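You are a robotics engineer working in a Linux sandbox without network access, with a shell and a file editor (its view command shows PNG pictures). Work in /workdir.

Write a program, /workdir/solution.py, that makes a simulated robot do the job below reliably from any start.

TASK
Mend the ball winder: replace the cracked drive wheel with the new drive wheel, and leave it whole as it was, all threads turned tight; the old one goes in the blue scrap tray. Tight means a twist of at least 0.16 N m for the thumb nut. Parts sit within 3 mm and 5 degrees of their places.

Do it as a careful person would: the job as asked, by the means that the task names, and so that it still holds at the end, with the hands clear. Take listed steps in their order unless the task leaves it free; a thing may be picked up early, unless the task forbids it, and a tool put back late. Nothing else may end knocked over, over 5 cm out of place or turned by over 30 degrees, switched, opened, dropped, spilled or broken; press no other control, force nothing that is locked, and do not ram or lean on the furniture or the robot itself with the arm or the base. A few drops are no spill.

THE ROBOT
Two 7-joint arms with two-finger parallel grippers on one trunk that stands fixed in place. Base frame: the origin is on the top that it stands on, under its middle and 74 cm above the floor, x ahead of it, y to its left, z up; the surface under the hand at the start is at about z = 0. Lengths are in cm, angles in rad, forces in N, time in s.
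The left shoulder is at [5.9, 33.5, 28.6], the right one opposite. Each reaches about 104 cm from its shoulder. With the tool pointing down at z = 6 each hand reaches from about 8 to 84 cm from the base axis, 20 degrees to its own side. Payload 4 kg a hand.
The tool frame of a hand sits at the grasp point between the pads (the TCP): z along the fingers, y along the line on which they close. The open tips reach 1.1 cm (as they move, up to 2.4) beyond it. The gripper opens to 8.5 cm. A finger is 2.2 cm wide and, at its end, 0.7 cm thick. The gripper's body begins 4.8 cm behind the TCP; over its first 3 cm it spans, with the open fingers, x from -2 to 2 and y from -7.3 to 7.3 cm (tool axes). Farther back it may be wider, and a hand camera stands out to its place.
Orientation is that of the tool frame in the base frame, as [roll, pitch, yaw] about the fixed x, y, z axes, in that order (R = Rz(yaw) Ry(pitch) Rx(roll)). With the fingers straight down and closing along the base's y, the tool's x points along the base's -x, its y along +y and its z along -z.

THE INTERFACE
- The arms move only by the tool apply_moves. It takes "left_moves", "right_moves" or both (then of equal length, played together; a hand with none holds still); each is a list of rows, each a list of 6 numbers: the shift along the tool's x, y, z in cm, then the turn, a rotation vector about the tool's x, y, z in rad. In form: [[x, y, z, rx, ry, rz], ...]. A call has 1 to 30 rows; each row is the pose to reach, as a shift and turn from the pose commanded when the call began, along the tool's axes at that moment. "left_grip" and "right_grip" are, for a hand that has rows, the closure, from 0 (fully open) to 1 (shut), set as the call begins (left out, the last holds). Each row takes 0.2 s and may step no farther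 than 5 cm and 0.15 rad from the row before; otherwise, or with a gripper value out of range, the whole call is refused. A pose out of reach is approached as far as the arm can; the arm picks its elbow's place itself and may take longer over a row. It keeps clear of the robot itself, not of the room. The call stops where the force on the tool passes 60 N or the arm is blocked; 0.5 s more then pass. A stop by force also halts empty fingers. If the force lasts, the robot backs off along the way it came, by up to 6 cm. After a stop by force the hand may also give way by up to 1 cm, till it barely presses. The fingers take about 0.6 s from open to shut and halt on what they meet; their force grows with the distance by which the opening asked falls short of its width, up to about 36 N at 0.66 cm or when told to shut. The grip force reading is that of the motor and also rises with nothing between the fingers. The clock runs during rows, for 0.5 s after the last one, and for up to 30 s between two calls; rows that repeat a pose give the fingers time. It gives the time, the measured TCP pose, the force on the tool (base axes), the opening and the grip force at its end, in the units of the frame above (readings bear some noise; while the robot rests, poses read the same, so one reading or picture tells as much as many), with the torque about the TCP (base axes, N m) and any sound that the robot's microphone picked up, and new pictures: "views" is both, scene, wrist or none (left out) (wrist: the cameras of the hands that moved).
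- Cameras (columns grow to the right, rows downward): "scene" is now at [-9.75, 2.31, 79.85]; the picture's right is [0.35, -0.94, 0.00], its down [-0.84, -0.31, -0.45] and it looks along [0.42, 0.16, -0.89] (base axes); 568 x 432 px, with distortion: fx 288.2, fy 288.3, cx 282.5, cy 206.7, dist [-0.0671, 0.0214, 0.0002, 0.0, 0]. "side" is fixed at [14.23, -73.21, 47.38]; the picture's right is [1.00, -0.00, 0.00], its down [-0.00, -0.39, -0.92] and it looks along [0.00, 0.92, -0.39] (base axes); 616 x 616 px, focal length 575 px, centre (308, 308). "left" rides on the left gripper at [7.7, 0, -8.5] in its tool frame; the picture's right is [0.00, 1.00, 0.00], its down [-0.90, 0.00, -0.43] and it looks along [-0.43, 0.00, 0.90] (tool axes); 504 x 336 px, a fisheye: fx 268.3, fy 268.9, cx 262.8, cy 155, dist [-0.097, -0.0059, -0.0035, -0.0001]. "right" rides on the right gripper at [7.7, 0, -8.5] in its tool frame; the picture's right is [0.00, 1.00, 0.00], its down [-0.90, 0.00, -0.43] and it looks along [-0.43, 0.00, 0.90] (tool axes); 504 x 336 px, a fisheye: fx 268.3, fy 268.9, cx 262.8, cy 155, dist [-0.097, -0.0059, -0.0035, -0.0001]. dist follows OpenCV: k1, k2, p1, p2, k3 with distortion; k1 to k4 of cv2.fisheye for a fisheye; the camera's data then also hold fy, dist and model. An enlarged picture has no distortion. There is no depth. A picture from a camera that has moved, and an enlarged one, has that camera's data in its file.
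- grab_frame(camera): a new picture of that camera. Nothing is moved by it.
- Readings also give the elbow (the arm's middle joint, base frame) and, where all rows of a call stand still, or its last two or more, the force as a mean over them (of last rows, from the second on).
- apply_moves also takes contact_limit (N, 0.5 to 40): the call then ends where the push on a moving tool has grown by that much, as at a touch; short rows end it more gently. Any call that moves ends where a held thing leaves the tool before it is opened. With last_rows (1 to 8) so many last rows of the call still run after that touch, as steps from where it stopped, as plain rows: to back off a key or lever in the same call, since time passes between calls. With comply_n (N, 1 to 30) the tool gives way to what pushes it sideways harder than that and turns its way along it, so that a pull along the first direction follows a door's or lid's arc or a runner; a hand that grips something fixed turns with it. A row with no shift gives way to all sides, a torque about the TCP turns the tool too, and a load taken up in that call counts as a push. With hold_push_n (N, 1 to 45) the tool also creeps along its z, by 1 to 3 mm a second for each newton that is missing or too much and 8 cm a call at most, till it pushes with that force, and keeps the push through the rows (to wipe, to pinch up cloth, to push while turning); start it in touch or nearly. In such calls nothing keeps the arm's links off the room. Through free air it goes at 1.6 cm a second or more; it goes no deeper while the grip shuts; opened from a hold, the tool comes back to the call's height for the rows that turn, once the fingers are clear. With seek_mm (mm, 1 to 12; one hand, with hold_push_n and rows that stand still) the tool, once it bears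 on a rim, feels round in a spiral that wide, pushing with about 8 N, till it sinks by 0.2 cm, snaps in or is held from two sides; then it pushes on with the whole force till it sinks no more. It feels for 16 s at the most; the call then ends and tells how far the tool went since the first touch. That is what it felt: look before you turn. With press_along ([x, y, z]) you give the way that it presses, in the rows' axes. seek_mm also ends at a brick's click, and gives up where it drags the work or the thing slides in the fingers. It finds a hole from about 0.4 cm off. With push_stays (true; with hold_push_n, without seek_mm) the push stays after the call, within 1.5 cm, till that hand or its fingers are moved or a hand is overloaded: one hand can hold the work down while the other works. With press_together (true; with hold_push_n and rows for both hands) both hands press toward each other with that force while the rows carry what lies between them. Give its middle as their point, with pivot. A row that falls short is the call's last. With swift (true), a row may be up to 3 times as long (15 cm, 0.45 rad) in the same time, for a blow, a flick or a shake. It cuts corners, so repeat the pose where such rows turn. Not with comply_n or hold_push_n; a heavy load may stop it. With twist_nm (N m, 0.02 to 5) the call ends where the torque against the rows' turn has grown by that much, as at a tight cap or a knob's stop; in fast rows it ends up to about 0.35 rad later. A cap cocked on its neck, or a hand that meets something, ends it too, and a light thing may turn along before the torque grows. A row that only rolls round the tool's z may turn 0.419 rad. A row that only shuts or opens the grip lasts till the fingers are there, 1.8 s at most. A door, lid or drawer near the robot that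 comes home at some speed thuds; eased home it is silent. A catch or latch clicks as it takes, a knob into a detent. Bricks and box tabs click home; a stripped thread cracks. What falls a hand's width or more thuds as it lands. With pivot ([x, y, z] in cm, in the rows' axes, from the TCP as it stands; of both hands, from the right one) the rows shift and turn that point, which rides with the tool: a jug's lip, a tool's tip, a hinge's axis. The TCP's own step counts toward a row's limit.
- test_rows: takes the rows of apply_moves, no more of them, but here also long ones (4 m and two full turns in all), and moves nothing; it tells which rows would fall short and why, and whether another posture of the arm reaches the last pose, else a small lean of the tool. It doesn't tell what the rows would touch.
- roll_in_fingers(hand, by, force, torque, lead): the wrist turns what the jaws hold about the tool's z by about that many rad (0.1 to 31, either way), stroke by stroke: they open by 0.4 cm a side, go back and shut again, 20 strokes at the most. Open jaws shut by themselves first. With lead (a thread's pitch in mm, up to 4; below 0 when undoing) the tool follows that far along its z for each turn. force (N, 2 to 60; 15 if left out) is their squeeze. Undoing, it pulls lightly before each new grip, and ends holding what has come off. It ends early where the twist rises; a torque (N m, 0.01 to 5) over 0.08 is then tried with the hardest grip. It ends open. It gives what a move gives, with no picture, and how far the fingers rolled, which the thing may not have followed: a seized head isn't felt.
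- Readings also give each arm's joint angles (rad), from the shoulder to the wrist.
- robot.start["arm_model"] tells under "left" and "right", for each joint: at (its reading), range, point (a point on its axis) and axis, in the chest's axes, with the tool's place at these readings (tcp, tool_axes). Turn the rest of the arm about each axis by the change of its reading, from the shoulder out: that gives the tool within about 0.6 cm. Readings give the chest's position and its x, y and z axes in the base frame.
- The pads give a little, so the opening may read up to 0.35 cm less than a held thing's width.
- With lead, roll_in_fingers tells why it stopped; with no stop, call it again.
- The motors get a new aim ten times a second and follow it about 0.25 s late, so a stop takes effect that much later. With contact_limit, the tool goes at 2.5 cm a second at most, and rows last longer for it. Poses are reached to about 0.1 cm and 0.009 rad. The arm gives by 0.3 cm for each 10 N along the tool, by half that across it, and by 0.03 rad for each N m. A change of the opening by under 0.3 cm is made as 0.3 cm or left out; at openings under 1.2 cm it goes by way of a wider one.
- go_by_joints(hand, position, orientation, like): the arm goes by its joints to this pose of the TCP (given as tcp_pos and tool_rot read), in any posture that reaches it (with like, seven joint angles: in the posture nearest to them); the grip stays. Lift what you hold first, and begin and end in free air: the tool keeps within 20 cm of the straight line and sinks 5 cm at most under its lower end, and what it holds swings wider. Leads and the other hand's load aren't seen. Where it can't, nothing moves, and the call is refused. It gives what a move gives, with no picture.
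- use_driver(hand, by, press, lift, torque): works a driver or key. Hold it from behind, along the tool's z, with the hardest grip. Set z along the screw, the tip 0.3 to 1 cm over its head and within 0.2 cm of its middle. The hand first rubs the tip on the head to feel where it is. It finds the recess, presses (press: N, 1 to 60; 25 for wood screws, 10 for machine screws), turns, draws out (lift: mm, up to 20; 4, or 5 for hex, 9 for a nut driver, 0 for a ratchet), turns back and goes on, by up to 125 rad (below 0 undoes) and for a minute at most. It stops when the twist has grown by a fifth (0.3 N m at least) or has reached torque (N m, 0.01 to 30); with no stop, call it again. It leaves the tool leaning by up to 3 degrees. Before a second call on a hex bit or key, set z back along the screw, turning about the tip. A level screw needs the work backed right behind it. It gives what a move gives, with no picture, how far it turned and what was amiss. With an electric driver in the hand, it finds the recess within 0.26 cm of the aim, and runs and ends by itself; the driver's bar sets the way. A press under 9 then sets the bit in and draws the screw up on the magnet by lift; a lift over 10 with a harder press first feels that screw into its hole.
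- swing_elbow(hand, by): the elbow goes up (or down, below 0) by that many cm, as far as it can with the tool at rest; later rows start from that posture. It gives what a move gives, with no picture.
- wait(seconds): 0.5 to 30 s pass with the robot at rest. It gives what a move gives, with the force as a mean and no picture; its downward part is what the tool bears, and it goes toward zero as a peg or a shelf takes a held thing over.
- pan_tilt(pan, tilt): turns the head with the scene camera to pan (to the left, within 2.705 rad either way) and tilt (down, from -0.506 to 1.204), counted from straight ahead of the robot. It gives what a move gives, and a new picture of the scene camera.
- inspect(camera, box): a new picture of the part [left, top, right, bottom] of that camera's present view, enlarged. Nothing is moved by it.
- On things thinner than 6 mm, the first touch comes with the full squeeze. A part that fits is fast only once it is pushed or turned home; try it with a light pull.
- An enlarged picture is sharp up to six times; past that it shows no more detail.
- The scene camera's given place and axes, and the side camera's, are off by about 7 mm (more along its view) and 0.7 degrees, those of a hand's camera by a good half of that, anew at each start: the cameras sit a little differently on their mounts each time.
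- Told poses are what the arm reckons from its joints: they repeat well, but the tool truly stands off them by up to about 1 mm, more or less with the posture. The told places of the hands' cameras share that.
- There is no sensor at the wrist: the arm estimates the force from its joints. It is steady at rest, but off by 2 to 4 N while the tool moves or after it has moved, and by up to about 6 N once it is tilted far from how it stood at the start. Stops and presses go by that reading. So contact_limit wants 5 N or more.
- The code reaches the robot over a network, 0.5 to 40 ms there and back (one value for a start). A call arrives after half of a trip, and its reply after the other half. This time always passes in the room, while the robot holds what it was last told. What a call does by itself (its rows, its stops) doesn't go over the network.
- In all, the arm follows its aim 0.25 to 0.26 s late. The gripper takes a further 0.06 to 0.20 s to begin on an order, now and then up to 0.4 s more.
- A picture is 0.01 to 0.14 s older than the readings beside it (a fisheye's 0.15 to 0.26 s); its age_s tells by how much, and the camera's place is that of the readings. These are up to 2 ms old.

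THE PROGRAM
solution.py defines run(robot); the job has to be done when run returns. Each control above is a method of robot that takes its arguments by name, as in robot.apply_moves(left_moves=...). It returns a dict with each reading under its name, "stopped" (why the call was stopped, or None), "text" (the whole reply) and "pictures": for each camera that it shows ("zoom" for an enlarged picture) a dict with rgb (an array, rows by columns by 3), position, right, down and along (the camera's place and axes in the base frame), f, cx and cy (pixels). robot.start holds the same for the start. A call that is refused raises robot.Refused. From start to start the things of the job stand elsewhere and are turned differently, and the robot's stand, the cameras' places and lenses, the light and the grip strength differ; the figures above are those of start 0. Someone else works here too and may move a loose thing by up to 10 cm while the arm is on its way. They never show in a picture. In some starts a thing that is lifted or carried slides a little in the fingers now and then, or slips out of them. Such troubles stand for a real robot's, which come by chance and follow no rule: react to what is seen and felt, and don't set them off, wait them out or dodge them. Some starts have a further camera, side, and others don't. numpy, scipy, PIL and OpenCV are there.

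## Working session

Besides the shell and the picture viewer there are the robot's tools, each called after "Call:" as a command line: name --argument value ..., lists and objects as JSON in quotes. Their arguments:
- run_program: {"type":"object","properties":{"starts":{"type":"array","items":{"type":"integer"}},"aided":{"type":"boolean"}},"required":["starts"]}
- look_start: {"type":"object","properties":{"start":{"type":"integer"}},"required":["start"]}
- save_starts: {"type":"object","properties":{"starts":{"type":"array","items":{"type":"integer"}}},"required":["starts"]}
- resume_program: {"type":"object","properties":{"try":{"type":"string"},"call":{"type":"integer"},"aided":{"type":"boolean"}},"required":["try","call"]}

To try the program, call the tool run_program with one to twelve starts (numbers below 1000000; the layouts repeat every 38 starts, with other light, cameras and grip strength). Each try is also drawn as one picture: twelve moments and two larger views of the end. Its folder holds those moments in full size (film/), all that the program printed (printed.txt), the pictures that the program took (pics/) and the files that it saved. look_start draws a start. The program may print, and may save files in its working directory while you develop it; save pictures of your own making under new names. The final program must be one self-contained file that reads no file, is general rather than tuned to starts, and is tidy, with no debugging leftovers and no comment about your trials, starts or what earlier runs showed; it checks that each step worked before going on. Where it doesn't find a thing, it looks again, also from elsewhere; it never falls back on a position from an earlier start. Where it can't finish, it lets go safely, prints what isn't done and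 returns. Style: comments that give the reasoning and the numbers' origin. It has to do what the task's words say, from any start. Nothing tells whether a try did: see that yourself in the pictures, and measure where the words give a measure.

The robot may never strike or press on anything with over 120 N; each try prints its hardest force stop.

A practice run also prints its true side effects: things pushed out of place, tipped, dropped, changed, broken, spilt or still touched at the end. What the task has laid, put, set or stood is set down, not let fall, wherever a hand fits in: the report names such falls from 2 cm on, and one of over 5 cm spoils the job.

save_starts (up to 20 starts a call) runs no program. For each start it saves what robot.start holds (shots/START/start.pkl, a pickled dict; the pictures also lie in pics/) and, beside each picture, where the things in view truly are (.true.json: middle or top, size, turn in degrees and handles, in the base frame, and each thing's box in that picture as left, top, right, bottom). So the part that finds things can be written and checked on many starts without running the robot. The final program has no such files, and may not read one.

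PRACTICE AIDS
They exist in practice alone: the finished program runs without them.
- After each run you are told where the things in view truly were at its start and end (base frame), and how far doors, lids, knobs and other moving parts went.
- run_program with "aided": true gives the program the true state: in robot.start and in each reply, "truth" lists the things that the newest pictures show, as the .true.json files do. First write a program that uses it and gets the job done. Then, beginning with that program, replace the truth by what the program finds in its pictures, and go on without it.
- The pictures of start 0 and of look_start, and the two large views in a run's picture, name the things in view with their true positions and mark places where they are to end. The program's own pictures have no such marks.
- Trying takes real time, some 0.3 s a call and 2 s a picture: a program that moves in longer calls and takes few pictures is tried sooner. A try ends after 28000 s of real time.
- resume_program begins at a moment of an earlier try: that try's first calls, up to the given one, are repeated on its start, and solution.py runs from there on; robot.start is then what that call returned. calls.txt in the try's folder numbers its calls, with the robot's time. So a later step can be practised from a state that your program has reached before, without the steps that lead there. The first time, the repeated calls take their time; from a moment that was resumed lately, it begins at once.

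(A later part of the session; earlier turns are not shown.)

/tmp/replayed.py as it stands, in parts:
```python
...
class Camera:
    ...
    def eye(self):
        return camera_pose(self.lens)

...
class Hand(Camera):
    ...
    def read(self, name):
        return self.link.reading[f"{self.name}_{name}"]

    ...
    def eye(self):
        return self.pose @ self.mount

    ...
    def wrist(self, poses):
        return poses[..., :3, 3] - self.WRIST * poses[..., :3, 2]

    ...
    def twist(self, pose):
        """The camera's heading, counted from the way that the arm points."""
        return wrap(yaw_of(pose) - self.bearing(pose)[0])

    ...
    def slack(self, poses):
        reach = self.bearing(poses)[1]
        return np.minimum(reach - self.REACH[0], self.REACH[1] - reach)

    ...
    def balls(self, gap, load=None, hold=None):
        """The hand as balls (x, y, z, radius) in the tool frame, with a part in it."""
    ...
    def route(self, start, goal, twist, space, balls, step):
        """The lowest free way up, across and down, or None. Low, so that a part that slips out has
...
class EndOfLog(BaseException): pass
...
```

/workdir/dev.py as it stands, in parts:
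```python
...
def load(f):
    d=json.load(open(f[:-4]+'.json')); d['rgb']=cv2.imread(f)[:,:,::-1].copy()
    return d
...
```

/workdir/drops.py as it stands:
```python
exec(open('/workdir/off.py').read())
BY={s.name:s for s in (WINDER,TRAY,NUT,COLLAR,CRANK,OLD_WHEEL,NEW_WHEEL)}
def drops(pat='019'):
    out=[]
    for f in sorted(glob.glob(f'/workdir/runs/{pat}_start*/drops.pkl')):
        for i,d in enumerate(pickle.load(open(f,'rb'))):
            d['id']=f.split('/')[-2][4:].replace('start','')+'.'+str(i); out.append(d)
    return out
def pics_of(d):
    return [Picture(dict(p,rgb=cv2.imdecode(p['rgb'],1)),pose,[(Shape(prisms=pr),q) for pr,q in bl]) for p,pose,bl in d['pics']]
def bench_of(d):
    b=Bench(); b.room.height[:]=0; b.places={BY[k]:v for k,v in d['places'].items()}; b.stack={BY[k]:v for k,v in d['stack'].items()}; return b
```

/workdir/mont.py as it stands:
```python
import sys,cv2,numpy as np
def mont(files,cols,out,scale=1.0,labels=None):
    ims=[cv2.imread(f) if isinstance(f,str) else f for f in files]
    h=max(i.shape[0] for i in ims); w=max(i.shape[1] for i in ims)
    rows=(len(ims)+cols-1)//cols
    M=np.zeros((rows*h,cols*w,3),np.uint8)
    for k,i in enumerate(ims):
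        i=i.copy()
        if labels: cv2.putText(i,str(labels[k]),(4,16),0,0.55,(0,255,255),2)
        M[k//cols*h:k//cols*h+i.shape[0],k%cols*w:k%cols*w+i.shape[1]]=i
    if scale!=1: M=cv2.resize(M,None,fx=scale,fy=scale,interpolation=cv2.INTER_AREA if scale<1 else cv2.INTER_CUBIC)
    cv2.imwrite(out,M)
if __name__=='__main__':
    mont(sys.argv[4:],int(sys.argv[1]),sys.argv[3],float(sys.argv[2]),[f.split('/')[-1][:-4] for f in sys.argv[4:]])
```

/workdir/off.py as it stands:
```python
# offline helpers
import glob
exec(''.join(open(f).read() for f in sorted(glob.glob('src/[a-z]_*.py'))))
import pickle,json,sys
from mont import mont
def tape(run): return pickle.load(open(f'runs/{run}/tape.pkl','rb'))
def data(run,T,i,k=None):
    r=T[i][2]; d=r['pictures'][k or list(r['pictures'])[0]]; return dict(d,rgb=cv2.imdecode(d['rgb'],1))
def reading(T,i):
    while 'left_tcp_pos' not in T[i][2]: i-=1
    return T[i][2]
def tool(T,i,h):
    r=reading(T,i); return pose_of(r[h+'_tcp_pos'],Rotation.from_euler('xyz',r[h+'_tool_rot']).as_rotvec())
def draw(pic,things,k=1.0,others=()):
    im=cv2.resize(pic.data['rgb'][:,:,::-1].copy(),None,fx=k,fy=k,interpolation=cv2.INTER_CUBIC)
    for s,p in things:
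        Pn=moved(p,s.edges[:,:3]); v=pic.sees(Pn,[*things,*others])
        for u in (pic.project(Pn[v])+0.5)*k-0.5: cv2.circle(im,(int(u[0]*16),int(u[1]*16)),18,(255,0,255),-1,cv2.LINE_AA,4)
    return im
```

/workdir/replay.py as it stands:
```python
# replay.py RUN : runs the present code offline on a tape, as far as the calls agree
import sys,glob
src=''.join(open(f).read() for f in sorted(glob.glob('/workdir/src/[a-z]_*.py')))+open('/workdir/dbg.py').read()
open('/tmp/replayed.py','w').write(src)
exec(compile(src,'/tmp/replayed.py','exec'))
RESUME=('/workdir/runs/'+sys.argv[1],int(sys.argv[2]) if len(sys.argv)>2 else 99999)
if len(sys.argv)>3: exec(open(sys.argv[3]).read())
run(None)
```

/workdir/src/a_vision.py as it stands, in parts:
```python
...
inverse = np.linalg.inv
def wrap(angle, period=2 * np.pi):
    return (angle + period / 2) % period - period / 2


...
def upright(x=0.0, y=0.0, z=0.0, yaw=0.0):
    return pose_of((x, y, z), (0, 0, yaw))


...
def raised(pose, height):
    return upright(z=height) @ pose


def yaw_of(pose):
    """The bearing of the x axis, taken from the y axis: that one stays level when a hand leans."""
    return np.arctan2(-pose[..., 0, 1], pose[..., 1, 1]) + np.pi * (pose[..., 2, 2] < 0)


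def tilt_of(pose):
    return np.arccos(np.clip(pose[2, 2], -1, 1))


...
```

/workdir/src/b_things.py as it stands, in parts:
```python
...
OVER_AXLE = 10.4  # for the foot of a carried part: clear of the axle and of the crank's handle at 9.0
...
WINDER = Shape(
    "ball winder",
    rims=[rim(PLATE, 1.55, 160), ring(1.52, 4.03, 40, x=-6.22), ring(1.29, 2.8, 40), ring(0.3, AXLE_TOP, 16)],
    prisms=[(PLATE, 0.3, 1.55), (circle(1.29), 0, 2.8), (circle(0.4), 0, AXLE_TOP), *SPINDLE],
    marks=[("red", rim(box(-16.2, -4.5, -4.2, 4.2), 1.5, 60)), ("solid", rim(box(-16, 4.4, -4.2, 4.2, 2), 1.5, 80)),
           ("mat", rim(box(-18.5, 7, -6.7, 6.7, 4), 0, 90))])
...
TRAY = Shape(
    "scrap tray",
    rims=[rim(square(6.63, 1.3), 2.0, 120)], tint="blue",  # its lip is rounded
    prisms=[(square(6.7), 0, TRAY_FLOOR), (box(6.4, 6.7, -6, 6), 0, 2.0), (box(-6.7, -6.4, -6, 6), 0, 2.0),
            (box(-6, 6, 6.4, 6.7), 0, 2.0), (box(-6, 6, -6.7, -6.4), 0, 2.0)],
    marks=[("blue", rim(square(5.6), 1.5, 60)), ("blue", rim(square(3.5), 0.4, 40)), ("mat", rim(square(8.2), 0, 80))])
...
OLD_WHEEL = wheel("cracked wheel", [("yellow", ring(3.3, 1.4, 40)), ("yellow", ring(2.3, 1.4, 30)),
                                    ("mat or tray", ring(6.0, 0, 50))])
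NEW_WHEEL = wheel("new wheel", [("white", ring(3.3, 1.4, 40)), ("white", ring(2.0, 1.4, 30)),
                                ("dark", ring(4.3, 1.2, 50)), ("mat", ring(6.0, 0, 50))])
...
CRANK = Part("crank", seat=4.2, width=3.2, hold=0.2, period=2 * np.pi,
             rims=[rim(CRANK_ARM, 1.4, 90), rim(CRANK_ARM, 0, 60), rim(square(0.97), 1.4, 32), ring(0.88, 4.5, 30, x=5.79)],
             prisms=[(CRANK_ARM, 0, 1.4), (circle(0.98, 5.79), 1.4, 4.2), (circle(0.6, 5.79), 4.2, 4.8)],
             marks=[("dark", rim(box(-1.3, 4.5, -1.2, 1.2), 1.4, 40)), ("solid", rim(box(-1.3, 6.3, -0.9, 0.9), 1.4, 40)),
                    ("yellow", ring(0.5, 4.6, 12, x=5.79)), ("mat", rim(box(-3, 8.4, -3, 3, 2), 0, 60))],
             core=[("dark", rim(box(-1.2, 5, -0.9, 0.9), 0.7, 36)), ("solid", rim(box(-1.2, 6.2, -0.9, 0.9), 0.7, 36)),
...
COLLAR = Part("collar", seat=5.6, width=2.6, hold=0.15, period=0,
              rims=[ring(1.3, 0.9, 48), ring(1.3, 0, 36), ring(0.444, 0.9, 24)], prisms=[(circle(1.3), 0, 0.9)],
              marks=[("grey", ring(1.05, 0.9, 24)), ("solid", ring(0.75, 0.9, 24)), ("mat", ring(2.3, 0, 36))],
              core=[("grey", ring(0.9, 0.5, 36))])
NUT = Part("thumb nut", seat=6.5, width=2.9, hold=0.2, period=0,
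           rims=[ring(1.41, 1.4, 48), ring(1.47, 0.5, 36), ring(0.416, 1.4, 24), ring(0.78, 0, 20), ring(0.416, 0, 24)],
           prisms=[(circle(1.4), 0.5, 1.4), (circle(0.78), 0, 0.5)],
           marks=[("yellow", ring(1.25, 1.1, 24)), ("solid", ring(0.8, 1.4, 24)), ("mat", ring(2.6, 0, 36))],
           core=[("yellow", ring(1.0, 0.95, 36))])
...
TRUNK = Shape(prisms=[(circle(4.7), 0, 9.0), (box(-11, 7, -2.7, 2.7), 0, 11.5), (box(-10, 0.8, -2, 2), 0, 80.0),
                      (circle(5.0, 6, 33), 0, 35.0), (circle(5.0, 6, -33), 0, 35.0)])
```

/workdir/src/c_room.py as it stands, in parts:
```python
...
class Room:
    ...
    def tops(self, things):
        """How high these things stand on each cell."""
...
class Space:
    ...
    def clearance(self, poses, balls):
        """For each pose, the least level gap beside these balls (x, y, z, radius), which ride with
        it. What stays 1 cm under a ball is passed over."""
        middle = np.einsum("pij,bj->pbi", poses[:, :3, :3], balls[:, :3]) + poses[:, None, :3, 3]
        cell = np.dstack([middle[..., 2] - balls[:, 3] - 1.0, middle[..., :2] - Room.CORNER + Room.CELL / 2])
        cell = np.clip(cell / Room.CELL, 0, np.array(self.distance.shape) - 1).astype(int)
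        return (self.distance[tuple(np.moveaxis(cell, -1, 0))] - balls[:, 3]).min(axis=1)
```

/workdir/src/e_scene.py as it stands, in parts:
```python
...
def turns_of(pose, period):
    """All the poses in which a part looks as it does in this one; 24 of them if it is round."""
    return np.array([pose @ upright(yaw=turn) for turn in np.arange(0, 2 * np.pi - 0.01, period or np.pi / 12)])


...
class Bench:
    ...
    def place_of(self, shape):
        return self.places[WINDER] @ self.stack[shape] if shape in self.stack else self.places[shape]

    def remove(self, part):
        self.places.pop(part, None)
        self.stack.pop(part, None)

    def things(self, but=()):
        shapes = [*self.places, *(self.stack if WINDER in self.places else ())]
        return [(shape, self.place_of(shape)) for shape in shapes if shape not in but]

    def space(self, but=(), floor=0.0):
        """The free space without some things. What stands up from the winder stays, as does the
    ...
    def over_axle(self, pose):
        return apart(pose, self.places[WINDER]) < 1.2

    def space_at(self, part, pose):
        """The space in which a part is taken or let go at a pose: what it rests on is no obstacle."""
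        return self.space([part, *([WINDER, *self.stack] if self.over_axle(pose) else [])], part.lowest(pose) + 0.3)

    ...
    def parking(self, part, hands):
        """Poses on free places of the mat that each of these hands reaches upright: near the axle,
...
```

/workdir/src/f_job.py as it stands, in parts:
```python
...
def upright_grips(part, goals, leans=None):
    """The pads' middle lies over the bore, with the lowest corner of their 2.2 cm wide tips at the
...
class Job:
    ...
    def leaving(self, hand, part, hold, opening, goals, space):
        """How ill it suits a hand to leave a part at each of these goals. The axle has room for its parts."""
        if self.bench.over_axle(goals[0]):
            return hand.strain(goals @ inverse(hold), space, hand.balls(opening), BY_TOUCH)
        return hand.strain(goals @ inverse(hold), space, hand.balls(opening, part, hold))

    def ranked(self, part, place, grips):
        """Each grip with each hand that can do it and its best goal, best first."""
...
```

View /workdir/runs/023_start156/film/11_310s.png

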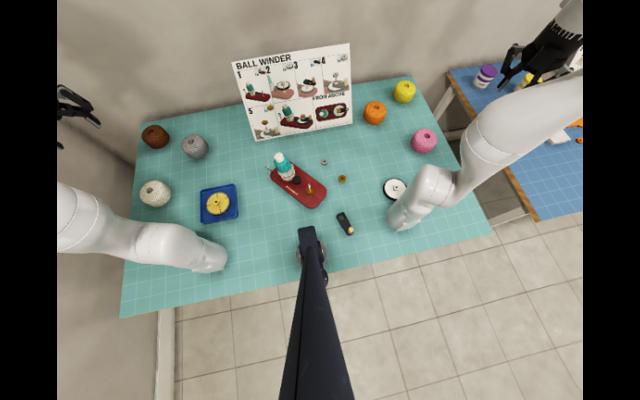

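View /workdir/runs/023_start171/film/11_583s.png

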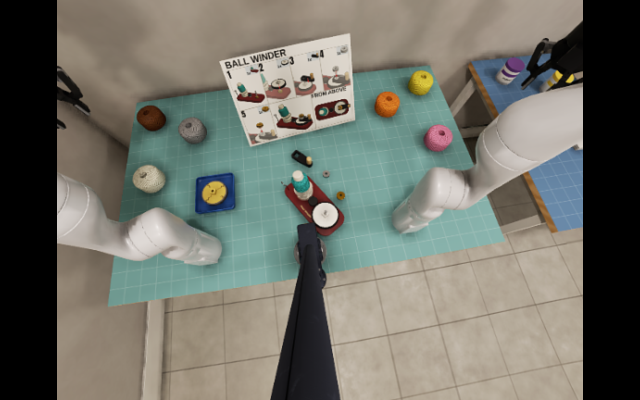

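```bash
cd /workdir; cat > /tmp/x1.py <<'E'
_ch=Job.choose
def ch(s,part,place,grips):
    grips=list(grips)
    r=_ch(s,part,place,grips)
    if r is None:
        global J; J=(s,part,place,grips)
        b=s.bench
        here=b.space_at(part,place); there=b.space_at(part,grips[0].goals[0])
        W=s.ranked(part,place,grips); print('ranked',len(W))
        for h in s.hands:
            for g in grips:
                st=place@g.pose
                sl=min(h.slack(st),h.slack(raised(st,8))); cl=here.clearance(st[None],h.balls(g.opening))[0]
                nb=np.linalg.norm((h.wrist(st)-h.shoulder*[1,-1,1])[:2])
                e=g.goals@g.pose
                lv=s.leaving(h,part,inverse(g.pose),g.opening,g.goals,there)
                if sl>-3: print(h.name,'head %.0f lean %.2f slack %.1f twist %.2f clear %.1f nb %.1f leave %.1f'%(np.degrees(yaw_of(st)),np.arcsin(-st[2,0]),sl,h.twist(st),cl,nb,lv.min()),
                   ('goal: slack %.1f twist %.2f clear %.1f'%(h.slack(e[0]),h.twist(e[0]),there.clearance(e[:1],h.balls(g.opening))[0]) if len(e)==1 else ''))
        hh=b.space(but=[part]).distance
        im=np.clip(b.room.height*9,0,255).astype(np.uint8)[::-1,::-1]
        cv2.imwrite('/workdir/v/map.png',cv2.resize(im,None,fx=3,fy=3,interpolation=cv2.INTER_NEAREST))
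        raise EndOfLog('x')
    return r
Job.choose=ch
E
python replay.py 023_start156 99999 /tmp/x1.py | tail -80
```

```text
[107] fit_load collar (-0.02 -0.02 -0.03 | -0.2 0.4 -0.0) 0.85
[107] note_hold collar (-0.02 -0.02 -0.03 | -0.2 0.4 -0.0)
[112] fit_load collar (0.01 0.00 0.01 | 0.0 -0.1 0.0) 0.94
[112] fit_load collar (0.01 0.00 0.01 | 0.0 -0.1 0.0) 0.94
[116] lower (34.02 -12.07 0.02 | -135.1 tilt 0.3) [-1.2, 4.5, 0.4]
[120] match collar (34.02 -12.08 0.00 | -136.5 tilt 0.0) share 0.93 col 1.00 moved 0.02 true (34.00 -12.00 0.5 | -126 0)
[120] ===== take_off crank
[121] choose crank left lean 0.11 0.11 to (16.50 -16.00 0.00 | 165.0 tilt 0.0)
[125] match ball winder (22.27 -3.93 0.00 | -141.4 tilt 0.0) share 0.69 col 0.74 moved 0.03 true (22.19 -3.95 6.9 | -141 0)
[125] seated crank (0.00 0.00 4.20 | 0.2 tilt 0.0) true (22.26 -3.83 6.6 | -141 0)
[131] grasp gap 3.2
[132] fit_load crank (0.05 -0.00 -0.00 | -0.0 -0.0 -0.1) 0.76
[132] fit_load crank (-0.00 -0.00 -0.06 | -0.2 -0.7 -0.0) 0.78
[132] note_hold crank (-0.00 -0.00 -0.06 | -0.2 -0.7 -0.0)
[137] fit_load crank (0.00 -0.00 0.03 | -0.2 0.1 -0.0) 0.86
[137] fit_load crank (0.01 -0.00 0.03 | -0.3 0.2 -0.0) 0.87
[141] lower (10.42 -12.99 0.01 | -164.9 tilt 0.1) [-0.7, 2.8, 0.0]
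[145] match crank (10.45 -12.99 0.00 | -164.9 tilt 0.0) share 0.85 col 0.94 moved 0.02 true (10.46 -12.91 2.4 | -165 0)
[145] ===== scrap cracked wheel
[150] choose cracked wheel right lean 0.00 0.00 to (24.36 28.88 0.40 | -119.8 tilt 0.0)
[154] match ball winder (22.29 -3.84 0.00 | -141.4 tilt 0.0) share 0.76 col 0.76 moved 0.09 true (22.19 -3.95 6.9 | -141 0)
[154] hub_turned (22.28 -3.84 2.80 | -140.7 tilt 0.0)
[162] grasp gap 1.79
[163] fit_load cracked wheel (-0.00 0.02 0.00 | 0.0 0.0 0.0) 0.87
[163] fit_load cracked wheel (-0.00 0.00 0.02 | 0.3 0.1 0.0) 0.87
[163] note_hold cracked wheel (-0.00 0.00 0.02 | 0.3 0.1 0.0)
[168] fit_load cracked wheel (-0.00 0.01 -0.01 | -0.0 0.1 0.0) 0.96
[168] fit_load cracked wheel (-0.00 0.01 -0.01 | -0.0 0.1 0.0) 0.96
[169] match scrap tray (25.21 30.11 0.00 | 89.9 tilt 0.0) share 0.96 col 0.85 moved 1.50 true (25.20 30.00 0.4 | -90 )
[173] lower (25.18 30.14 0.39 | -134.5 tilt 0.1) [0.0, -0.9, 3.3]
[177] match cracked wheel (25.18 30.17 0.40 | -133.8 tilt 0.0) share 0.95 col 1.00 moved 0.04 true (25.20 30.10 1.8 | -135 0)
[177] hub_turned (25.17 30.18 0.40 | -134.1 tilt 0.0)
[177] ===== put_on new wheel
[182] choose new wheel left lean 0.11 0.11 to (22.29 -3.84 2.80 | -141.5 tilt 0.0)
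[186] match new wheel (19.77 -26.92 0.00 | -0.4 tilt 0.0) share 0.93 col 1.00 moved 1.15 true (19.80 -26.90 1.4 | -101 0)
[186] hub_turned (19.77 -26.92 -0.00 | -9.3 tilt 0.0)
[187] choose new wheel left lean 0.11 0.11 to (22.29 -3.84 2.80 | -141.5 tilt 0.0)
[191] match new wheel (19.81 -26.93 -0.00 | -9.9 tilt 0.0) share 0.95 col 1.00 moved 0.05 true (19.80 -26.90 1.4 | -101 0)
[191] hub_turned (19.82 -26.94 -0.00 | -13.9 tilt 0.0)
[199] TROUBLE: the fingers have missed the new wheel
Trying again: the fingers have missed the new wheel.
[202] choose new wheel left lean 0.11 0.11 to (22.29 -3.84 2.80 | -141.5 tilt 0.0)
[206] match new wheel (19.44 -27.03 -0.00 | -13.8 tilt 0.0) share 0.17 col 0.09 moved 0.38 true (16.70 -35.30 1.4 | -101 0)
[206] match new wheel (19.41 -26.99 -0.00 | -13.6 tilt 0.0) share 0.17 col 0.09 moved 0.05 true (16.70 -35.30 1.4 | -101 0)
[214] fallen new wheel r16 2.10/0.43 (16.77 -35.40 -0.02 | 11.8 tilt 0.0) 2.07/0.40 (16.78 -35.38 -0.01 | -150.2 tilt 0.0) true (16.70 -35.30 1.4 | -101 0)
[222] fallen new wheel r3 2.56/0.93 (16.74 -35.32 0.02 | -10.2 tilt 0.0) 2.56/0.93 (16.74 -35.33 0.02 | -37.7 tilt 0.0) true (16.70 -35.30 1.4 | -101 0)
[222] choose new wheel NONE
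ranked 0
left head 80 lean 0.44 slack 14.6 twist 2.73 clear -1.5 nb 17.5 leave 0.0 
left head 170 lean 0.44 slack 5.1 twist -1.70 clear -7.2 nb 3.0 leave 0.0 
left head 350 lean 0.33 slack -2.5 twist 1.10 clear 1.2 nb 21.6 leave 0.0 
left head 80 lean 0.33 slack 11.4 twist 2.75 clear -1.5 nb 15.0 leave 0.0 
left head 170 lean 0.33 slack 4.3 twist -1.75 clear -7.2 nb 0.5 leave 0.0 
left head 350 lean 0.22 slack -1.1 twist 1.14 clear 0.2 nb 18.1 leave 0.0 
left head 80 lean 0.22 slack 8.0 twist 2.77 clear -1.5 nb 12.9 leave 0.0 
left head 170 lean 0.22 slack 3.4 twist -1.80 clear -7.2 nb 3.9 leave 0.0 
left head 350 lean 0.11 slack 0.1 twist 1.19 clear -1.4 nb 14.6 leave 0.0 
left head 80 lean 0.11 slack 4.7 twist 2.79 clear -2.0 nb 11.4 leave 0.0 
left head 170 lean 0.11 slack 2.4 twist -1.85 clear -4.8 nb 7.4 leave 0.0 
left head 260 lean 0.11 slack -2.0 twist -0.32 clear -1.5 nb 11.7 leave 0.0 
left head 350 lean -0.00 slack 1.4 twist 1.24 clear -2.4 nb 11.0 leave 0.8 
left head 80 lean -0.00 slack 1.4 twist 2.81 clear -2.0 nb 11.0 leave 0.8 
left head 170 lean -0.00 slack 1.4 twist -1.90 clear -2.6 nb 11.0 leave 0.8 
left head 260 lean -0.00 slack 1.4 twist -0.33 clear -2.0 nb 11.0 leave 0.8 
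left head 350 lean -0.11 slack 2.4 twist 1.29 clear -4.8 nb 7.4 leave 0.8 
left head 80 lean -0.11 slack -2.0 twist 2.82 clear -1.5 nb 11.7 leave 0.8 
left head 170 lean -0.11 slack 0.1 twist -1.95 clear -2.6 nb 14.6 leave 0.8 
left head 260 lean -0.11 slack 4.7 twist -0.35 clear -2.0 nb 11.4 leave 0.8 
left head 350 lean -0.22 slack 3.4 twist 1.34 clear -7.2 nb 3.9 leave 0.0 
left head 170 lean -0.22 slack -1.1 twist -2.00 clear -2.1 nb 18.1 leave 0.0 
left head 260 lean -0.22 slack 8.0 twist -0.37 clear -1.5 nb 12.9 leave 0.0 
left head 350 lean -0.33 slack 4.3 twist 1.39 clear -7.2 nb 0.5 leave 0.1 
left head 170 lean -0.33 slack -2.5 twist -2.04 clear -0.6 nb 21.6 leave 0.1 
left head 260 lean -0.33 slack 11.4 twist -0.39 clear -1.5 nb 15.0 leave 0.1 
left head 350 lean -0.44 slack 5.1 twist 1.44 clear -7.2 nb 3.0 leave 0.3 
left head 260 lean -0.44 slack 14.6 twist -0.42 clear -1.5 nb 17.5 leave 0.3 
right head 350 lean 0.44 slack -0.3 twist 0.02 clear 2.2 nb 74.9 leave 1.0 
right head 170 lean -0.44 slack -0.3 twist -3.13 clear 0.9 nb 74.9 leave 1.5 
ended: x
calls 222 sim 299.2 real 15
```

```bash
cd /workdir; grep -n "choose\|=====\|TROUBLE\|moved [1-9]" runs/023_start171/log.txt | cut -c1-170 | head -50; cat t_rank.py; ls shots | head -50
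```

```text
1:[0] ===== survey ball winder
7:[25] ===== take_off thumb nut
8:[26] choose thumb nut left lean 0.00 0.00 to (17.50 -13.00 0.00 | 0.0 tilt 0.0)
30:[93] ===== take_off collar
31:[94] choose collar left lean 0.00 0.00 to (26.50 -9.50 0.00 | 45.0 tilt 0.0)
42:[120] ===== take_off crank
43:[121] choose crank left lean 0.11 0.11 to (26.00 -20.00 0.00 | 0.0 tilt 0.0)
53:[143] TROUBLE: the crank has slipped out of the fingers
56:[161] ===== scrap cracked wheel
57:[165] choose cracked wheel right lean 0.00 0.00 to (24.63 29.74 0.40 | 150.0 tilt 0.0)
65:[179] TROUBLE: the cracked wheel has slipped out of the fingers
68:[198] choose cracked wheel right lean 0.00 0.00 to (8.00 12.50 0.00 | 0.0 tilt 0.0)
73:[237] choose cracked wheel right lean 0.00 0.00 to (24.63 29.74 0.40 | -165.0 tilt 0.0)
86:[264] ===== put_on new wheel
87:[269] choose new wheel left lean 0.33 0.33 to (14.84 -0.54 2.80 | -59.2 tilt 0.0)
96:[287] match ball winder (13.19 -2.93 0.00 | -157.4 tilt 0.0) share 0.14 col 0.51 moved 2.90 true (10.78 -6.57 6.9 | -148 0)
97:[287] match ball winder (13.22 -4.95 0.00 | -146.1 tilt 0.0) share 0.15 col 0.60 moved 2.02 true (10.78 -6.57 6.9 | -148 0)
98:[288] match ball winder (10.77 -6.52 0.00 | -148.6 tilt 0.0) share 0.70 col 0.78 moved 7.23 true (10.78 -6.57 6.9 | -148 0)
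109:[301] ===== put_on crank
110:[301] choose crank NONE
111:[302] choose crank left lean 0.00 0.00 to (36.00 -15.50 0.00 | -165.0 tilt 0.0)
121:[328] choose crank NONE
122:[329] choose crank left lean 0.00 0.00 to (35.50 -4.00 0.00 | -105.0 tilt 0.0)
129:[345] TROUBLE: the crank has slipped out of the fingers
132:[363] choose crank NONE
133:[364] choose crank left lean 0.00 0.00 to (35.50 -4.00 0.00 | -105.0 tilt 0.0)
140:[380] TROUBLE: the crank has slipped out of the fingers
143:[398] choose crank NONE
144:[399] choose crank left lean 0.00 0.00 to (36.00 -5.00 0.00 | -120.0 tilt 0.0)
154:[425] choose crank NONE
155:[426] choose crank left lean 0.00 0.00 to (31.00 -20.00 0.00 | 0.0 tilt 0.0)
165:[452] choose crank NONE
166:[453] choose crank left lean 0.00 0.00 to (36.50 -10.50 0.00 | -135.0 tilt 0.0)
176:[478] choose crank NONE
177:[479] choose crank left lean 0.00 0.00 to (35.50 0.00 0.00 | -135.0 tilt 0.0)
196:    def _attempt(s,step,thing): say('=====',step.__name__,thing.name); return _att(s,step,thing)
exec(open('/workdir/drops.py').read())
def P(p): return '(%.1f %.1f %.1f | %.0f tilt %.0f)'%(*p[:3,3],np.degrees(np.arctan2(p[1,0],p[0,0])),np.degrees(tilt_of(p)))
class R: start=None
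import time
for d in drops(sys.argv[1]):
    if len(sys.argv)>2 and d['id'] not in sys.argv[2:]: continue
    if sys.argv[1]=='019': d['result']=[[pickle.load(open('/tmp/fallen.pkl','rb'))[d['id']]]]
    elif not d['result'] or d['radius']>10: continue
    run=f"{sys.argv[1]}_start{d['id'].split('.')[0]}"; T=tape(run)
    r=dict(T[0][2]); r['pictures']={k:dict(v,rgb=cv2.imdecode(v['rgb'],1)) for k,v in r['pictures'].items()}; R.start=r
    j=Job(R); j.bench=b=bench_of(d); b.room.height[:]=0; b.room.height[b.room.cells[...,0]<-6]=27; part=BY[d['part']]
    place=[x for x in d['result'][0] if np.ndim(x)==2][0]
    b.places[part]=place; parking=np.vstack([b.parking(part,[h]) for h in j.hands]); b.remove(part)
    t0=time.time()
    grips=list(upright_grips(part,parking)) if tilt_of(place)<0.8 else []
    grips+=[] if part in (OLD_WHEEL,NEW_WHEEL) else stray_grips(part,place,parking)
    W=j.ranked(part,place,grips)
    print(d['id'],part.name,P(place),len(grips),len(W),[(h.name,round(float(g.cost),1),g.width,round(float(np.pi-tilt_of(place@g.pose)),2),round(np.degrees(tilt_of(goal)))) for h,g,goal in W[:1]],round(time.time()-t0,1))
0
1
10
11
12
13
14
15
16
17
18
19
2
3
4
5
6
7
8
9
```

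```bash
cd /workdir; python replay.py 023_start171 99999 /tmp/x1.py | tail -42
```

```text
[288] match ball winder (10.77 -6.52 0.00 | -148.6 tilt 0.0) share 0.70 col 0.78 moved 7.23 true (10.78 -6.57 6.9 | -148 0)
[292] fit_load new wheel (-0.02 -0.01 -0.01 | -0.1 0.1 -0.0) 0.95
[292] fit_load new wheel (-0.02 -0.01 -0.01 | -0.1 0.1 -0.0) 0.95
[293] match ball winder (10.92 -6.72 0.00 | -147.3 tilt 0.0) share 0.52 col 0.80 moved 0.25 true (10.78 -6.57 6.9 | -148 0)
[293] match ball winder (10.92 -6.72 0.00 | -147.3 tilt 0.0) share 0.51 col 0.80 moved 0.00 true (10.78 -6.57 6.9 | -148 0)
[297] slide_on (10.81 -6.51 2.81 | -57.4 tilt 0.1) [0.4, -0.3, 0.2]
[301] match ball winder (10.81 -6.52 0.00 | -148.6 tilt 0.0) share 0.66 col 0.73 moved 0.23 true (10.78 -6.57 6.9 | -148 0)
[301] hub_turned (10.82 -6.53 2.80 | -59.3 tilt 0.0)
[301] seated new wheel (0.00 0.00 2.80 | 89.9 tilt 0.0) true (10.80 -6.40 4.2 | 122 0)
[301] ===== put_on crank
[301] choose crank NONE
ranked 0
left head 225 lean 0.44 slack 7.4 twist -0.93 clear -1.4 nb 10.4 leave inf goal: slack 22.2 twist -0.87 clear -1.0
left head 45 lean 0.44 slack 18.7 twist 1.76 clear 5.2 nb 37.3 leave inf goal: slack 11.4 twist 1.64 clear -2.6
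left head 225 lean 0.33 slack 9.0 twist -0.98 clear 1.1 nb 13.4 leave inf goal: slack 20.4 twist -0.93 clear -1.5
left head 45 lean 0.33 slack 17.7 twist 1.83 clear 5.2 nb 34.0 leave inf goal: slack 12.0 twist 1.73 clear -2.6
left head 225 lean 0.22 slack 10.7 twist -1.03 clear 4.4 nb 16.7 leave inf goal: slack 18.6 twist -1.00 clear -2.0
left head 45 lean 0.22 slack 16.6 twist 1.89 clear 4.8 nb 30.6 leave inf goal: slack 12.9 twist 1.82 clear -2.6
left head 225 lean 0.11 slack 12.3 twist -1.08 clear 4.8 nb 20.1 leave inf goal: slack 16.9 twist -1.07 clear -2.0
left head 45 lean 0.11 slack 15.3 twist 1.95 clear 4.8 nb 27.1 leave inf goal: slack 14.0 twist 1.91 clear -2.6
left head 225 lean -0.00 slack 13.9 twist -1.13 clear 4.8 nb 23.6 leave inf goal: slack 15.3 twist -1.15 clear -1.5
left head 45 lean -0.00 slack 13.9 twist 2.01 clear 4.8 nb 23.6 leave inf goal: slack 15.3 twist 2.00 clear -1.6
left head 225 lean -0.11 slack 15.3 twist -1.19 clear 4.8 nb 27.1 leave inf goal: slack 14.0 twist -1.23 clear -0.5
left head 45 lean -0.11 slack 12.3 twist 2.06 clear 4.8 nb 20.1 leave inf goal: slack 16.9 twist 2.07 clear -2.0
left head 225 lean -0.22 slack 16.6 twist -1.25 clear 4.8 nb 30.6 leave inf goal: slack 12.9 twist -1.32 clear -1.1
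left head 45 lean -0.22 slack 10.7 twist 2.12 clear 4.4 nb 16.7 leave inf goal: slack 18.6 twist 2.15 clear -2.0
left head 225 lean -0.33 slack 17.7 twist -1.32 clear 5.2 nb 34.0 leave inf goal: slack 12.0 twist -1.41 clear -1.8
left head 45 lean -0.33 slack 9.0 twist 2.16 clear 1.1 nb 13.4 leave inf goal: slack 20.4 twist 2.21 clear -1.5
left head 225 lean -0.44 slack 18.7 twist -1.38 clear 5.2 nb 37.3 leave inf goal: slack 11.4 twist -1.50 clear -2.9
left head 45 lean -0.44 slack 7.4 twist 2.21 clear -1.4 nb 10.4 leave inf goal: slack 22.2 twist 2.27 clear -1.0
right head 45 lean 0.44 slack 11.9 twist 0.14 clear 5.2 nb 52.3 leave inf goal: slack 12.7 twist -0.56 clear -2.6
right head 45 lean 0.33 slack 8.7 twist 0.15 clear 5.2 nb 53.1 leave inf goal: slack 10.2 twist -0.62 clear -2.6
right head 45 lean 0.22 slack 5.4 twist 0.17 clear 4.8 nb 54.0 leave inf goal: slack 7.7 twist -0.68 clear -2.6
right head 45 lean 0.11 slack 2.0 twist 0.19 clear 4.8 nb 55.2 leave inf goal: slack 5.3 twist -0.75 clear -2.6
right head 225 lean -0.00 slack -1.4 twist -2.93 clear 4.8 nb 56.7 leave inf goal: slack 2.9 twist 2.30 clear -1.5
right head 45 lean -0.00 slack -1.4 twist 0.21 clear 4.8 nb 56.7 leave inf goal: slack 2.9 twist -0.85 clear -1.6
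right head 225 lean -0.11 slack 2.0 twist -2.95 clear 4.8 nb 55.2 leave inf goal: slack 5.3 twist 2.39 clear -0.5
right head 225 lean -0.22 slack 5.4 twist -2.98 clear 4.8 nb 54.0 leave inf goal: slack 7.7 twist 2.46 clear -1.1
right head 225 lean -0.33 slack 8.7 twist -2.99 clear 5.2 nb 53.1 leave inf goal: slack 10.2 twist 2.53 clear -1.8
right head 225 lean -0.44 slack 11.9 twist -3.01 clear 5.2 nb 52.3 leave inf goal: slack 12.7 twist 2.58 clear -2.9
ended: x
calls 301 sim 385.2 real 23
```

```bash
cd /workdir; cat > /tmp/x2.py <<'E'
_tk=Job.take_off
def tk(s,part):
    b=s.bench
    pickle.dump(dict(height=b.room.height,places={k.name:v for k,v in b.places.items()},stack={k.name:v for k,v in b.stack.items()}),open('/workdir/benches/%s.pkl'%sys.argv[1],'wb'))
    raise EndOfLog('saved')
def wrapd(s,part): return tk(s,part)
wrapd.__name__='take_off'
Job.take_off=wrapd
E
mkdir -p benches; for r in $(ls runs | grep '^023_'); do echo $r; done | xargs -P2 -I{} sh -c 'python replay.py {} 99999 /tmp/x2.py | tail -1'; ls benches; grep -h "moved [3-9]\.\|moved 1[0-9]\.\|fallen new wheel r16" runs/023_*/log.txt | cut -c1-170
```

```text
calls 25 sim 21.1 real 7
calls 24 sim 17.6 real 7
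calls 24 sim 17.6 real 7
calls 25 sim 20.9 real 7
calls 25 sim 20.6 real 7
calls 24 sim 17.2 real 7
calls 26 sim 17.7 real 17
calls 24 sim 17.8 real 7
calls 24 sim 18.6 real 7
calls 24 sim 17.7 real 7
calls 25 sim 20.9 real 7
calls 25 sim 21.4 real 6
023_start152.pkl
023_start153.pkl
023_start154.pkl
023_start155.pkl
023_start156.pkl
023_start157.pkl
023_start158.pkl
023_start159.pkl
023_start160.pkl
023_start161.pkl
023_start166.pkl
023_start171.pkl
[212] fallen new wheel r16 2.27/0.54 (19.89 -23.03 0.05 | 113.2 tilt 0.0) 2.26/0.53 (19.90 -23.03 0.02 | -8.9 tilt 0.0) true (19.80 -23.10 1.4 | 149 0)
[252] fallen new wheel r16 2.46/0.71 (19.76 -23.18 0.08 | -149.5 tilt 0.0) 2.45/0.71 (19.76 -23.19 0.08 | -94.3 tilt 0.0) true (19.70 -23.20 1.4 | 149 0)
[214] fallen new wheel r16 2.10/0.43 (16.77 -35.40 -0.02 | 11.8 tilt 0.0) 2.07/0.40 (16.78 -35.38 -0.01 | -150.2 tilt 0.0) true (16.70 -35.30 1.4 | -101 0)
[215] match crank (28.85 -5.85 0.00 | -92.0 tilt 0.0) share 0.18 col 0.46 moved 3.10 true (28.11 -8.88 2.4 | -53 0)
[203] fallen new wheel r16 2.55/0.82 (2.41 -15.10 0.01 | 2.1 tilt 0.0) 2.55/0.82 (2.41 -15.10 0.01 | 16.9 tilt 0.0) true (2.40 -15.10 1.4 | -148 0)
[199] match new wheel (20.78 24.44 -0.00 | -43.2 tilt 0.0) share 0.12 col 0.40 moved 3.05 true (17.60 25.60 1.4 | 141 0)
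[207] fallen new wheel r16 2.22/0.48 (17.60 25.53 0.02 | 152.9 tilt 0.0) 2.20/0.47 (17.59 25.53 -0.00 | -96.4 tilt 0.0) true (17.60 25.60 1.4 | 141 0)
[264] fallen new wheel r16 2.20/0.48 (24.95 18.88 -0.02 | -133.9 tilt 0.0) 2.20/0.47 (24.95 18.89 -0.02 | -102.6 tilt 0.0) true (24.90 19.00 1.4 | -102 0)
[304] fallen new wheel r16 2.14/0.42 (27.89 13.68 -0.03 | 171.9 tilt 0.0) 2.14/0.41 (27.89 13.68 -0.01 | 63.9 tilt 0.0) true (27.80 13.80 1.4 | -98 0)
[288] match ball winder (10.77 -6.52 0.00 | -148.6 tilt 0.0) share 0.70 col 0.78 moved 7.23 true (10.78 -6.57 6.9 | -148 0)
```

```bash
cd /workdir; cat > t_moves.py <<'E'
# how often a moved thing leaves no grip: t_moves.py WHAT N
exec(open('off.py').read())
import time
BY={s.name:s for s in (WINDER,TRAY,OLD_WHEEL,NEW_WHEEL,CRANK,COLLAR,NUT)}
class R: start=None
def P(p): return '(%.1f %.1f | %.0f)'%(*p[:2,3],np.degrees(wrap(yaw_of(p))))
def job_of(run):
    T=tape(run); r=dict(T[0][2]); r['pictures']={k:dict(v,rgb=cv2.imdecode(v['rgb'],1)) for k,v in r['pictures'].items()}; R.start=r
    j=Job(R); d=pickle.load(open(f'benches/{run}.pkl','rb')); b=j.bench
    b.room.height=d['height']; b.places={BY[k]:v for k,v in d['places'].items()}; b.stack={BY[k]:v for k,v in d['stack'].items()}
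    return j
def free(b,shape,pose):
    others=b.room.tops([(TRUNK,np.eye(4)),*b.things(but=[shape,*b.stack] if shape is WINDER else [shape])])
    others=np.maximum(others,np.where(cv2.erode(b.room.height,np.ones((5,5),np.uint8))>6,9,0))
    mine=cv2.dilate(b.room.tops([(shape,pose)]),np.ones((3,3),np.uint8))
    return not ((others>0)&(mine>0)).any()
def way(j,part,place,grips):
    b=j.bench; space=b.space(but=[part])
    for hand,grip,goal in j.ranked(part,place,grips)[:8]:
        start,end=place@grip.pose,goal@grip.pose
        over=raised(end,OVER_AXLE-goal[2,3] if b.over_axle(goal) else 3)
        if hand.route(start,over,hand.twist(start),space,hand.balls(grip.width,part,inverse(grip.pose)),4) is not None:
            return '%s%.2f'%(hand.name[0],np.pi-tilt_of(start))
    return None
if __name__=='__main__':
  what=sys.argv[1]; N=int(sys.argv[2]); rng=np.random.default_rng(1); tot=bad=0
  for f in sorted(glob.glob('benches/*.pkl')):
    run=f[8:-4]; j=job_of(run); b=j.bench
    for part in (NUT,COLLAR,CRANK):
        h=j.hands[int(b.places[WINDER][1,3]<-12)]
        p=b.parking(part,[h])[0]; b.remove(part); b.places[part]=p
    b.remove(OLD_WHEEL)
    shape={'wheel':NEW_WHEEL,'winder':WINDER,'tray':TRAY}[what]; home=b.places[shape]; n=0
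    for _ in range(200):
        a=rng.uniform(0,7); r=rng.uniform(6,10); p=upright(r*np.cos(a),r*np.sin(a))@home
        b.places[shape]=home
        if not free(b,shape,p): continue
        b.places[shape]=p; n+=1; W=b.places[WINDER]; res=[]
        if what=='wheel':
            res=[way(j,shape,p,list(upright_grips(shape,W@turns_of(upright(z=2.8),np.pi/2)))) or way(j,shape,p,list(upright_grips(shape,np.vstack([b.parking(shape,[h]) for h in j.hands]))))]
        elif what=='tray':
            res=[way(j,OLD_WHEEL,W@upright(z=2.8),list(upright_grips(OLD_WHEEL,p@turns_of(upright(z=.4),0)))) or way(j,OLD_WHEEL,b.parking(OLD_WHEEL,j.hands)[0],list(upright_grips(OLD_WHEEL,p@turns_of(upright(z=.4),0))))]
        else:
            for part in (NEW_WHEEL,CRANK,COLLAR,NUT):
                seat=upright(z=part.seat)
                park=b.parking(part,j.hands)
                r=None
                for src in [b.places[part],*park[::7][:6]]:
                    r=r or way(j,part,src,list(upright_grips(part,W@turns_of(seat,part.period))))
                res.append(r)
                b.stack[part]=seat; keep=b.places.pop(part); b.places[part.name]=keep; del b.places[part.name]; j.__dict__.setdefault('keep',{})[part]=keep
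            pl=b.place_of(NUT); res.append(way(j,NUT,pl,list(upright_grips(NUT,turns_of(pl,0),[0]))))
            for part,keep in j.keep.items(): b.remove(part); b.places[part]=keep
        tot+=1; bad+=None in res
        if None in res or len(sys.argv)>3: print(run,P(home),'->',P(p),res,flush=True)
        if n==N: break
  print(what,'bad',bad,'of',tot)
E
(time python t_moves.py wheel 12) > /tmp/m1.txt 2>&1 & (time python t_moves.py winder 6) > /tmp/m2.txt 2>&1; wait; cat /tmp/m1.txt /tmp/m2.txt
```

```text
023_start156 (19.6 -28.1 | -3) -> (16.7 -36.3 | -3) [None]
023_start171 (8.3 -19.7 | -3) -> (0.3 -21.4 | -3) [None]
wheel bad 2 of 144

real	0m25.782s
user	0m24.233s
sys	0m1.339s
023_start159 (26.6 -26.6 | -79) -> (23.8 -36.1 | -79) ['l0.11', 'r0.44', 'l0.15', 'r0.15', None]
023_start159 (26.6 -26.6 | -79) -> (27.4 -33.4 | -79) ['r0.11', 'r0.33', 'l0.15', 'r0.15', None]
winder bad 2 of 72

real	1m12.960s
user	1m9.044s
sys	0m3.707s
```

```bash
cd /workdir; python - <<'E'
import glob,re
for f in sorted(glob.glob('runs/0[12]*/log.txt')):
    t=open(f).read(); out=[]
    for name in ('ball winder','scrap tray'):
        P=[tuple(map(float,m)) for m in re.findall(r'match %s .*true \((\S+) (\S+) '%name,t)]
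        for a,b in zip(P,P[1:]):
            if abs(a[0]-b[0])+abs(a[1]-b[1])>2: out.append((name,a,b))
    P=[tuple(map(float,m)) for m in re.findall(r'(?:match|fallen) new wheel .*true \((\S+) (\S+) ',t)]
    for a,b in zip(P,P[1:]):
        if abs(a[0]-b[0])+abs(a[1]-b[1])>2: out.append(('wheel',a,b)); break
    print(f[5:-8],'full' if 'tighten' in t else '',t.count('slipped out'),out)
E
```

```text
014_start0  0 []
014_start1  0 [('wheel', (19.9, -18.4), (33.5, -12.1))]
014_start5  0 [('wheel', (22.7, 33.5), (24.5, 0.0))]
014_start6  0 [('wheel', (26.7, -46.4), (25.5, -2.9))]
015_start0  0 []
016_start0 full 0 []
016_start1 full 0 []
016_start2  0 []
016_start3 full 0 []
016_start5 full 0 []
016_start6 full 0 []
017_start0  0 []
018_start10 full 0 []
018_start11 full 0 []
018_start12 full 0 []
018_start13 full 0 []
018_start14  0 []
018_start2  1 []
018_start4  1 []
018_start7 full 0 []
018_start8  1 []
018_start9  1 []
019_start38  0 []
019_start39  0 []
019_start41  0 []
019_start42  0 []
019_start46  0 []
019_start47  0 []
019_start48  0 []
019_start49  0 []
019_start50  0 []
019_start53  0 []
019_start54  0 []
019_start55  0 []
020_start14  0 []
020_start15  0 []
020_start16  0 []
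020_start17 full 0 []
020_start18  0 []
020_start19  0 []
020_start40 full 2 []
020_start43  1 []
021_start76 full 0 []
021_start77  0 []
021_start79 full 0 [('wheel', (21.2, -20.4), (20.2, -11.0))]
021_start81 full 2 []
021_start83 full 0 []
021_start85 full 0 []
021_start87 full 0 []
021_start90  0 [('wheel', (23.2, 22.8), (17.0, 9.4))]
021_start91 full 0 []
021_start92  0 []
021_start94 full 0 []
021_start95  0 []
022_start114  0 []
022_start115 full 0 []
022_start117 full 1 []
022_start119 full 0 []
022_start120 full 0 []
022_start122  0 [('wheel', (35.9, -26.1), (26.3, -17.8))]
022_start124 full 0 [('wheel', (18.9, -40.6), (14.5, -44.5))]
022_start126  0 []
022_start128  0 []
022_start130 full 1 [('wheel', (8.2, 11.7), (24.7, 18.6))]
022_start132  0 []
022_start133  0 []
023_start152 full 1 [('wheel', (14.3, -16.3), (19.8, -23.1))]
023_start153 full 0 []
023_start154 full 0 []
023_start155 full 1 []
023_start156  0 [('wheel', (19.8, -26.9), (16.7, -35.3))]
023_start157 full 0 []
023_start158 full 0 []
023_start159 full 0 [('wheel', (0.6, -20.8), (2.4, -15.1))]
023_start160 full 0 []
023_start161 full 0 []
023_start166 full 1 [('wheel', (23.2, 22.8), (17.6, 25.6))]
023_start171  4 [('ball winder', (14.73, -0.59), (10.78, -6.57))]
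```

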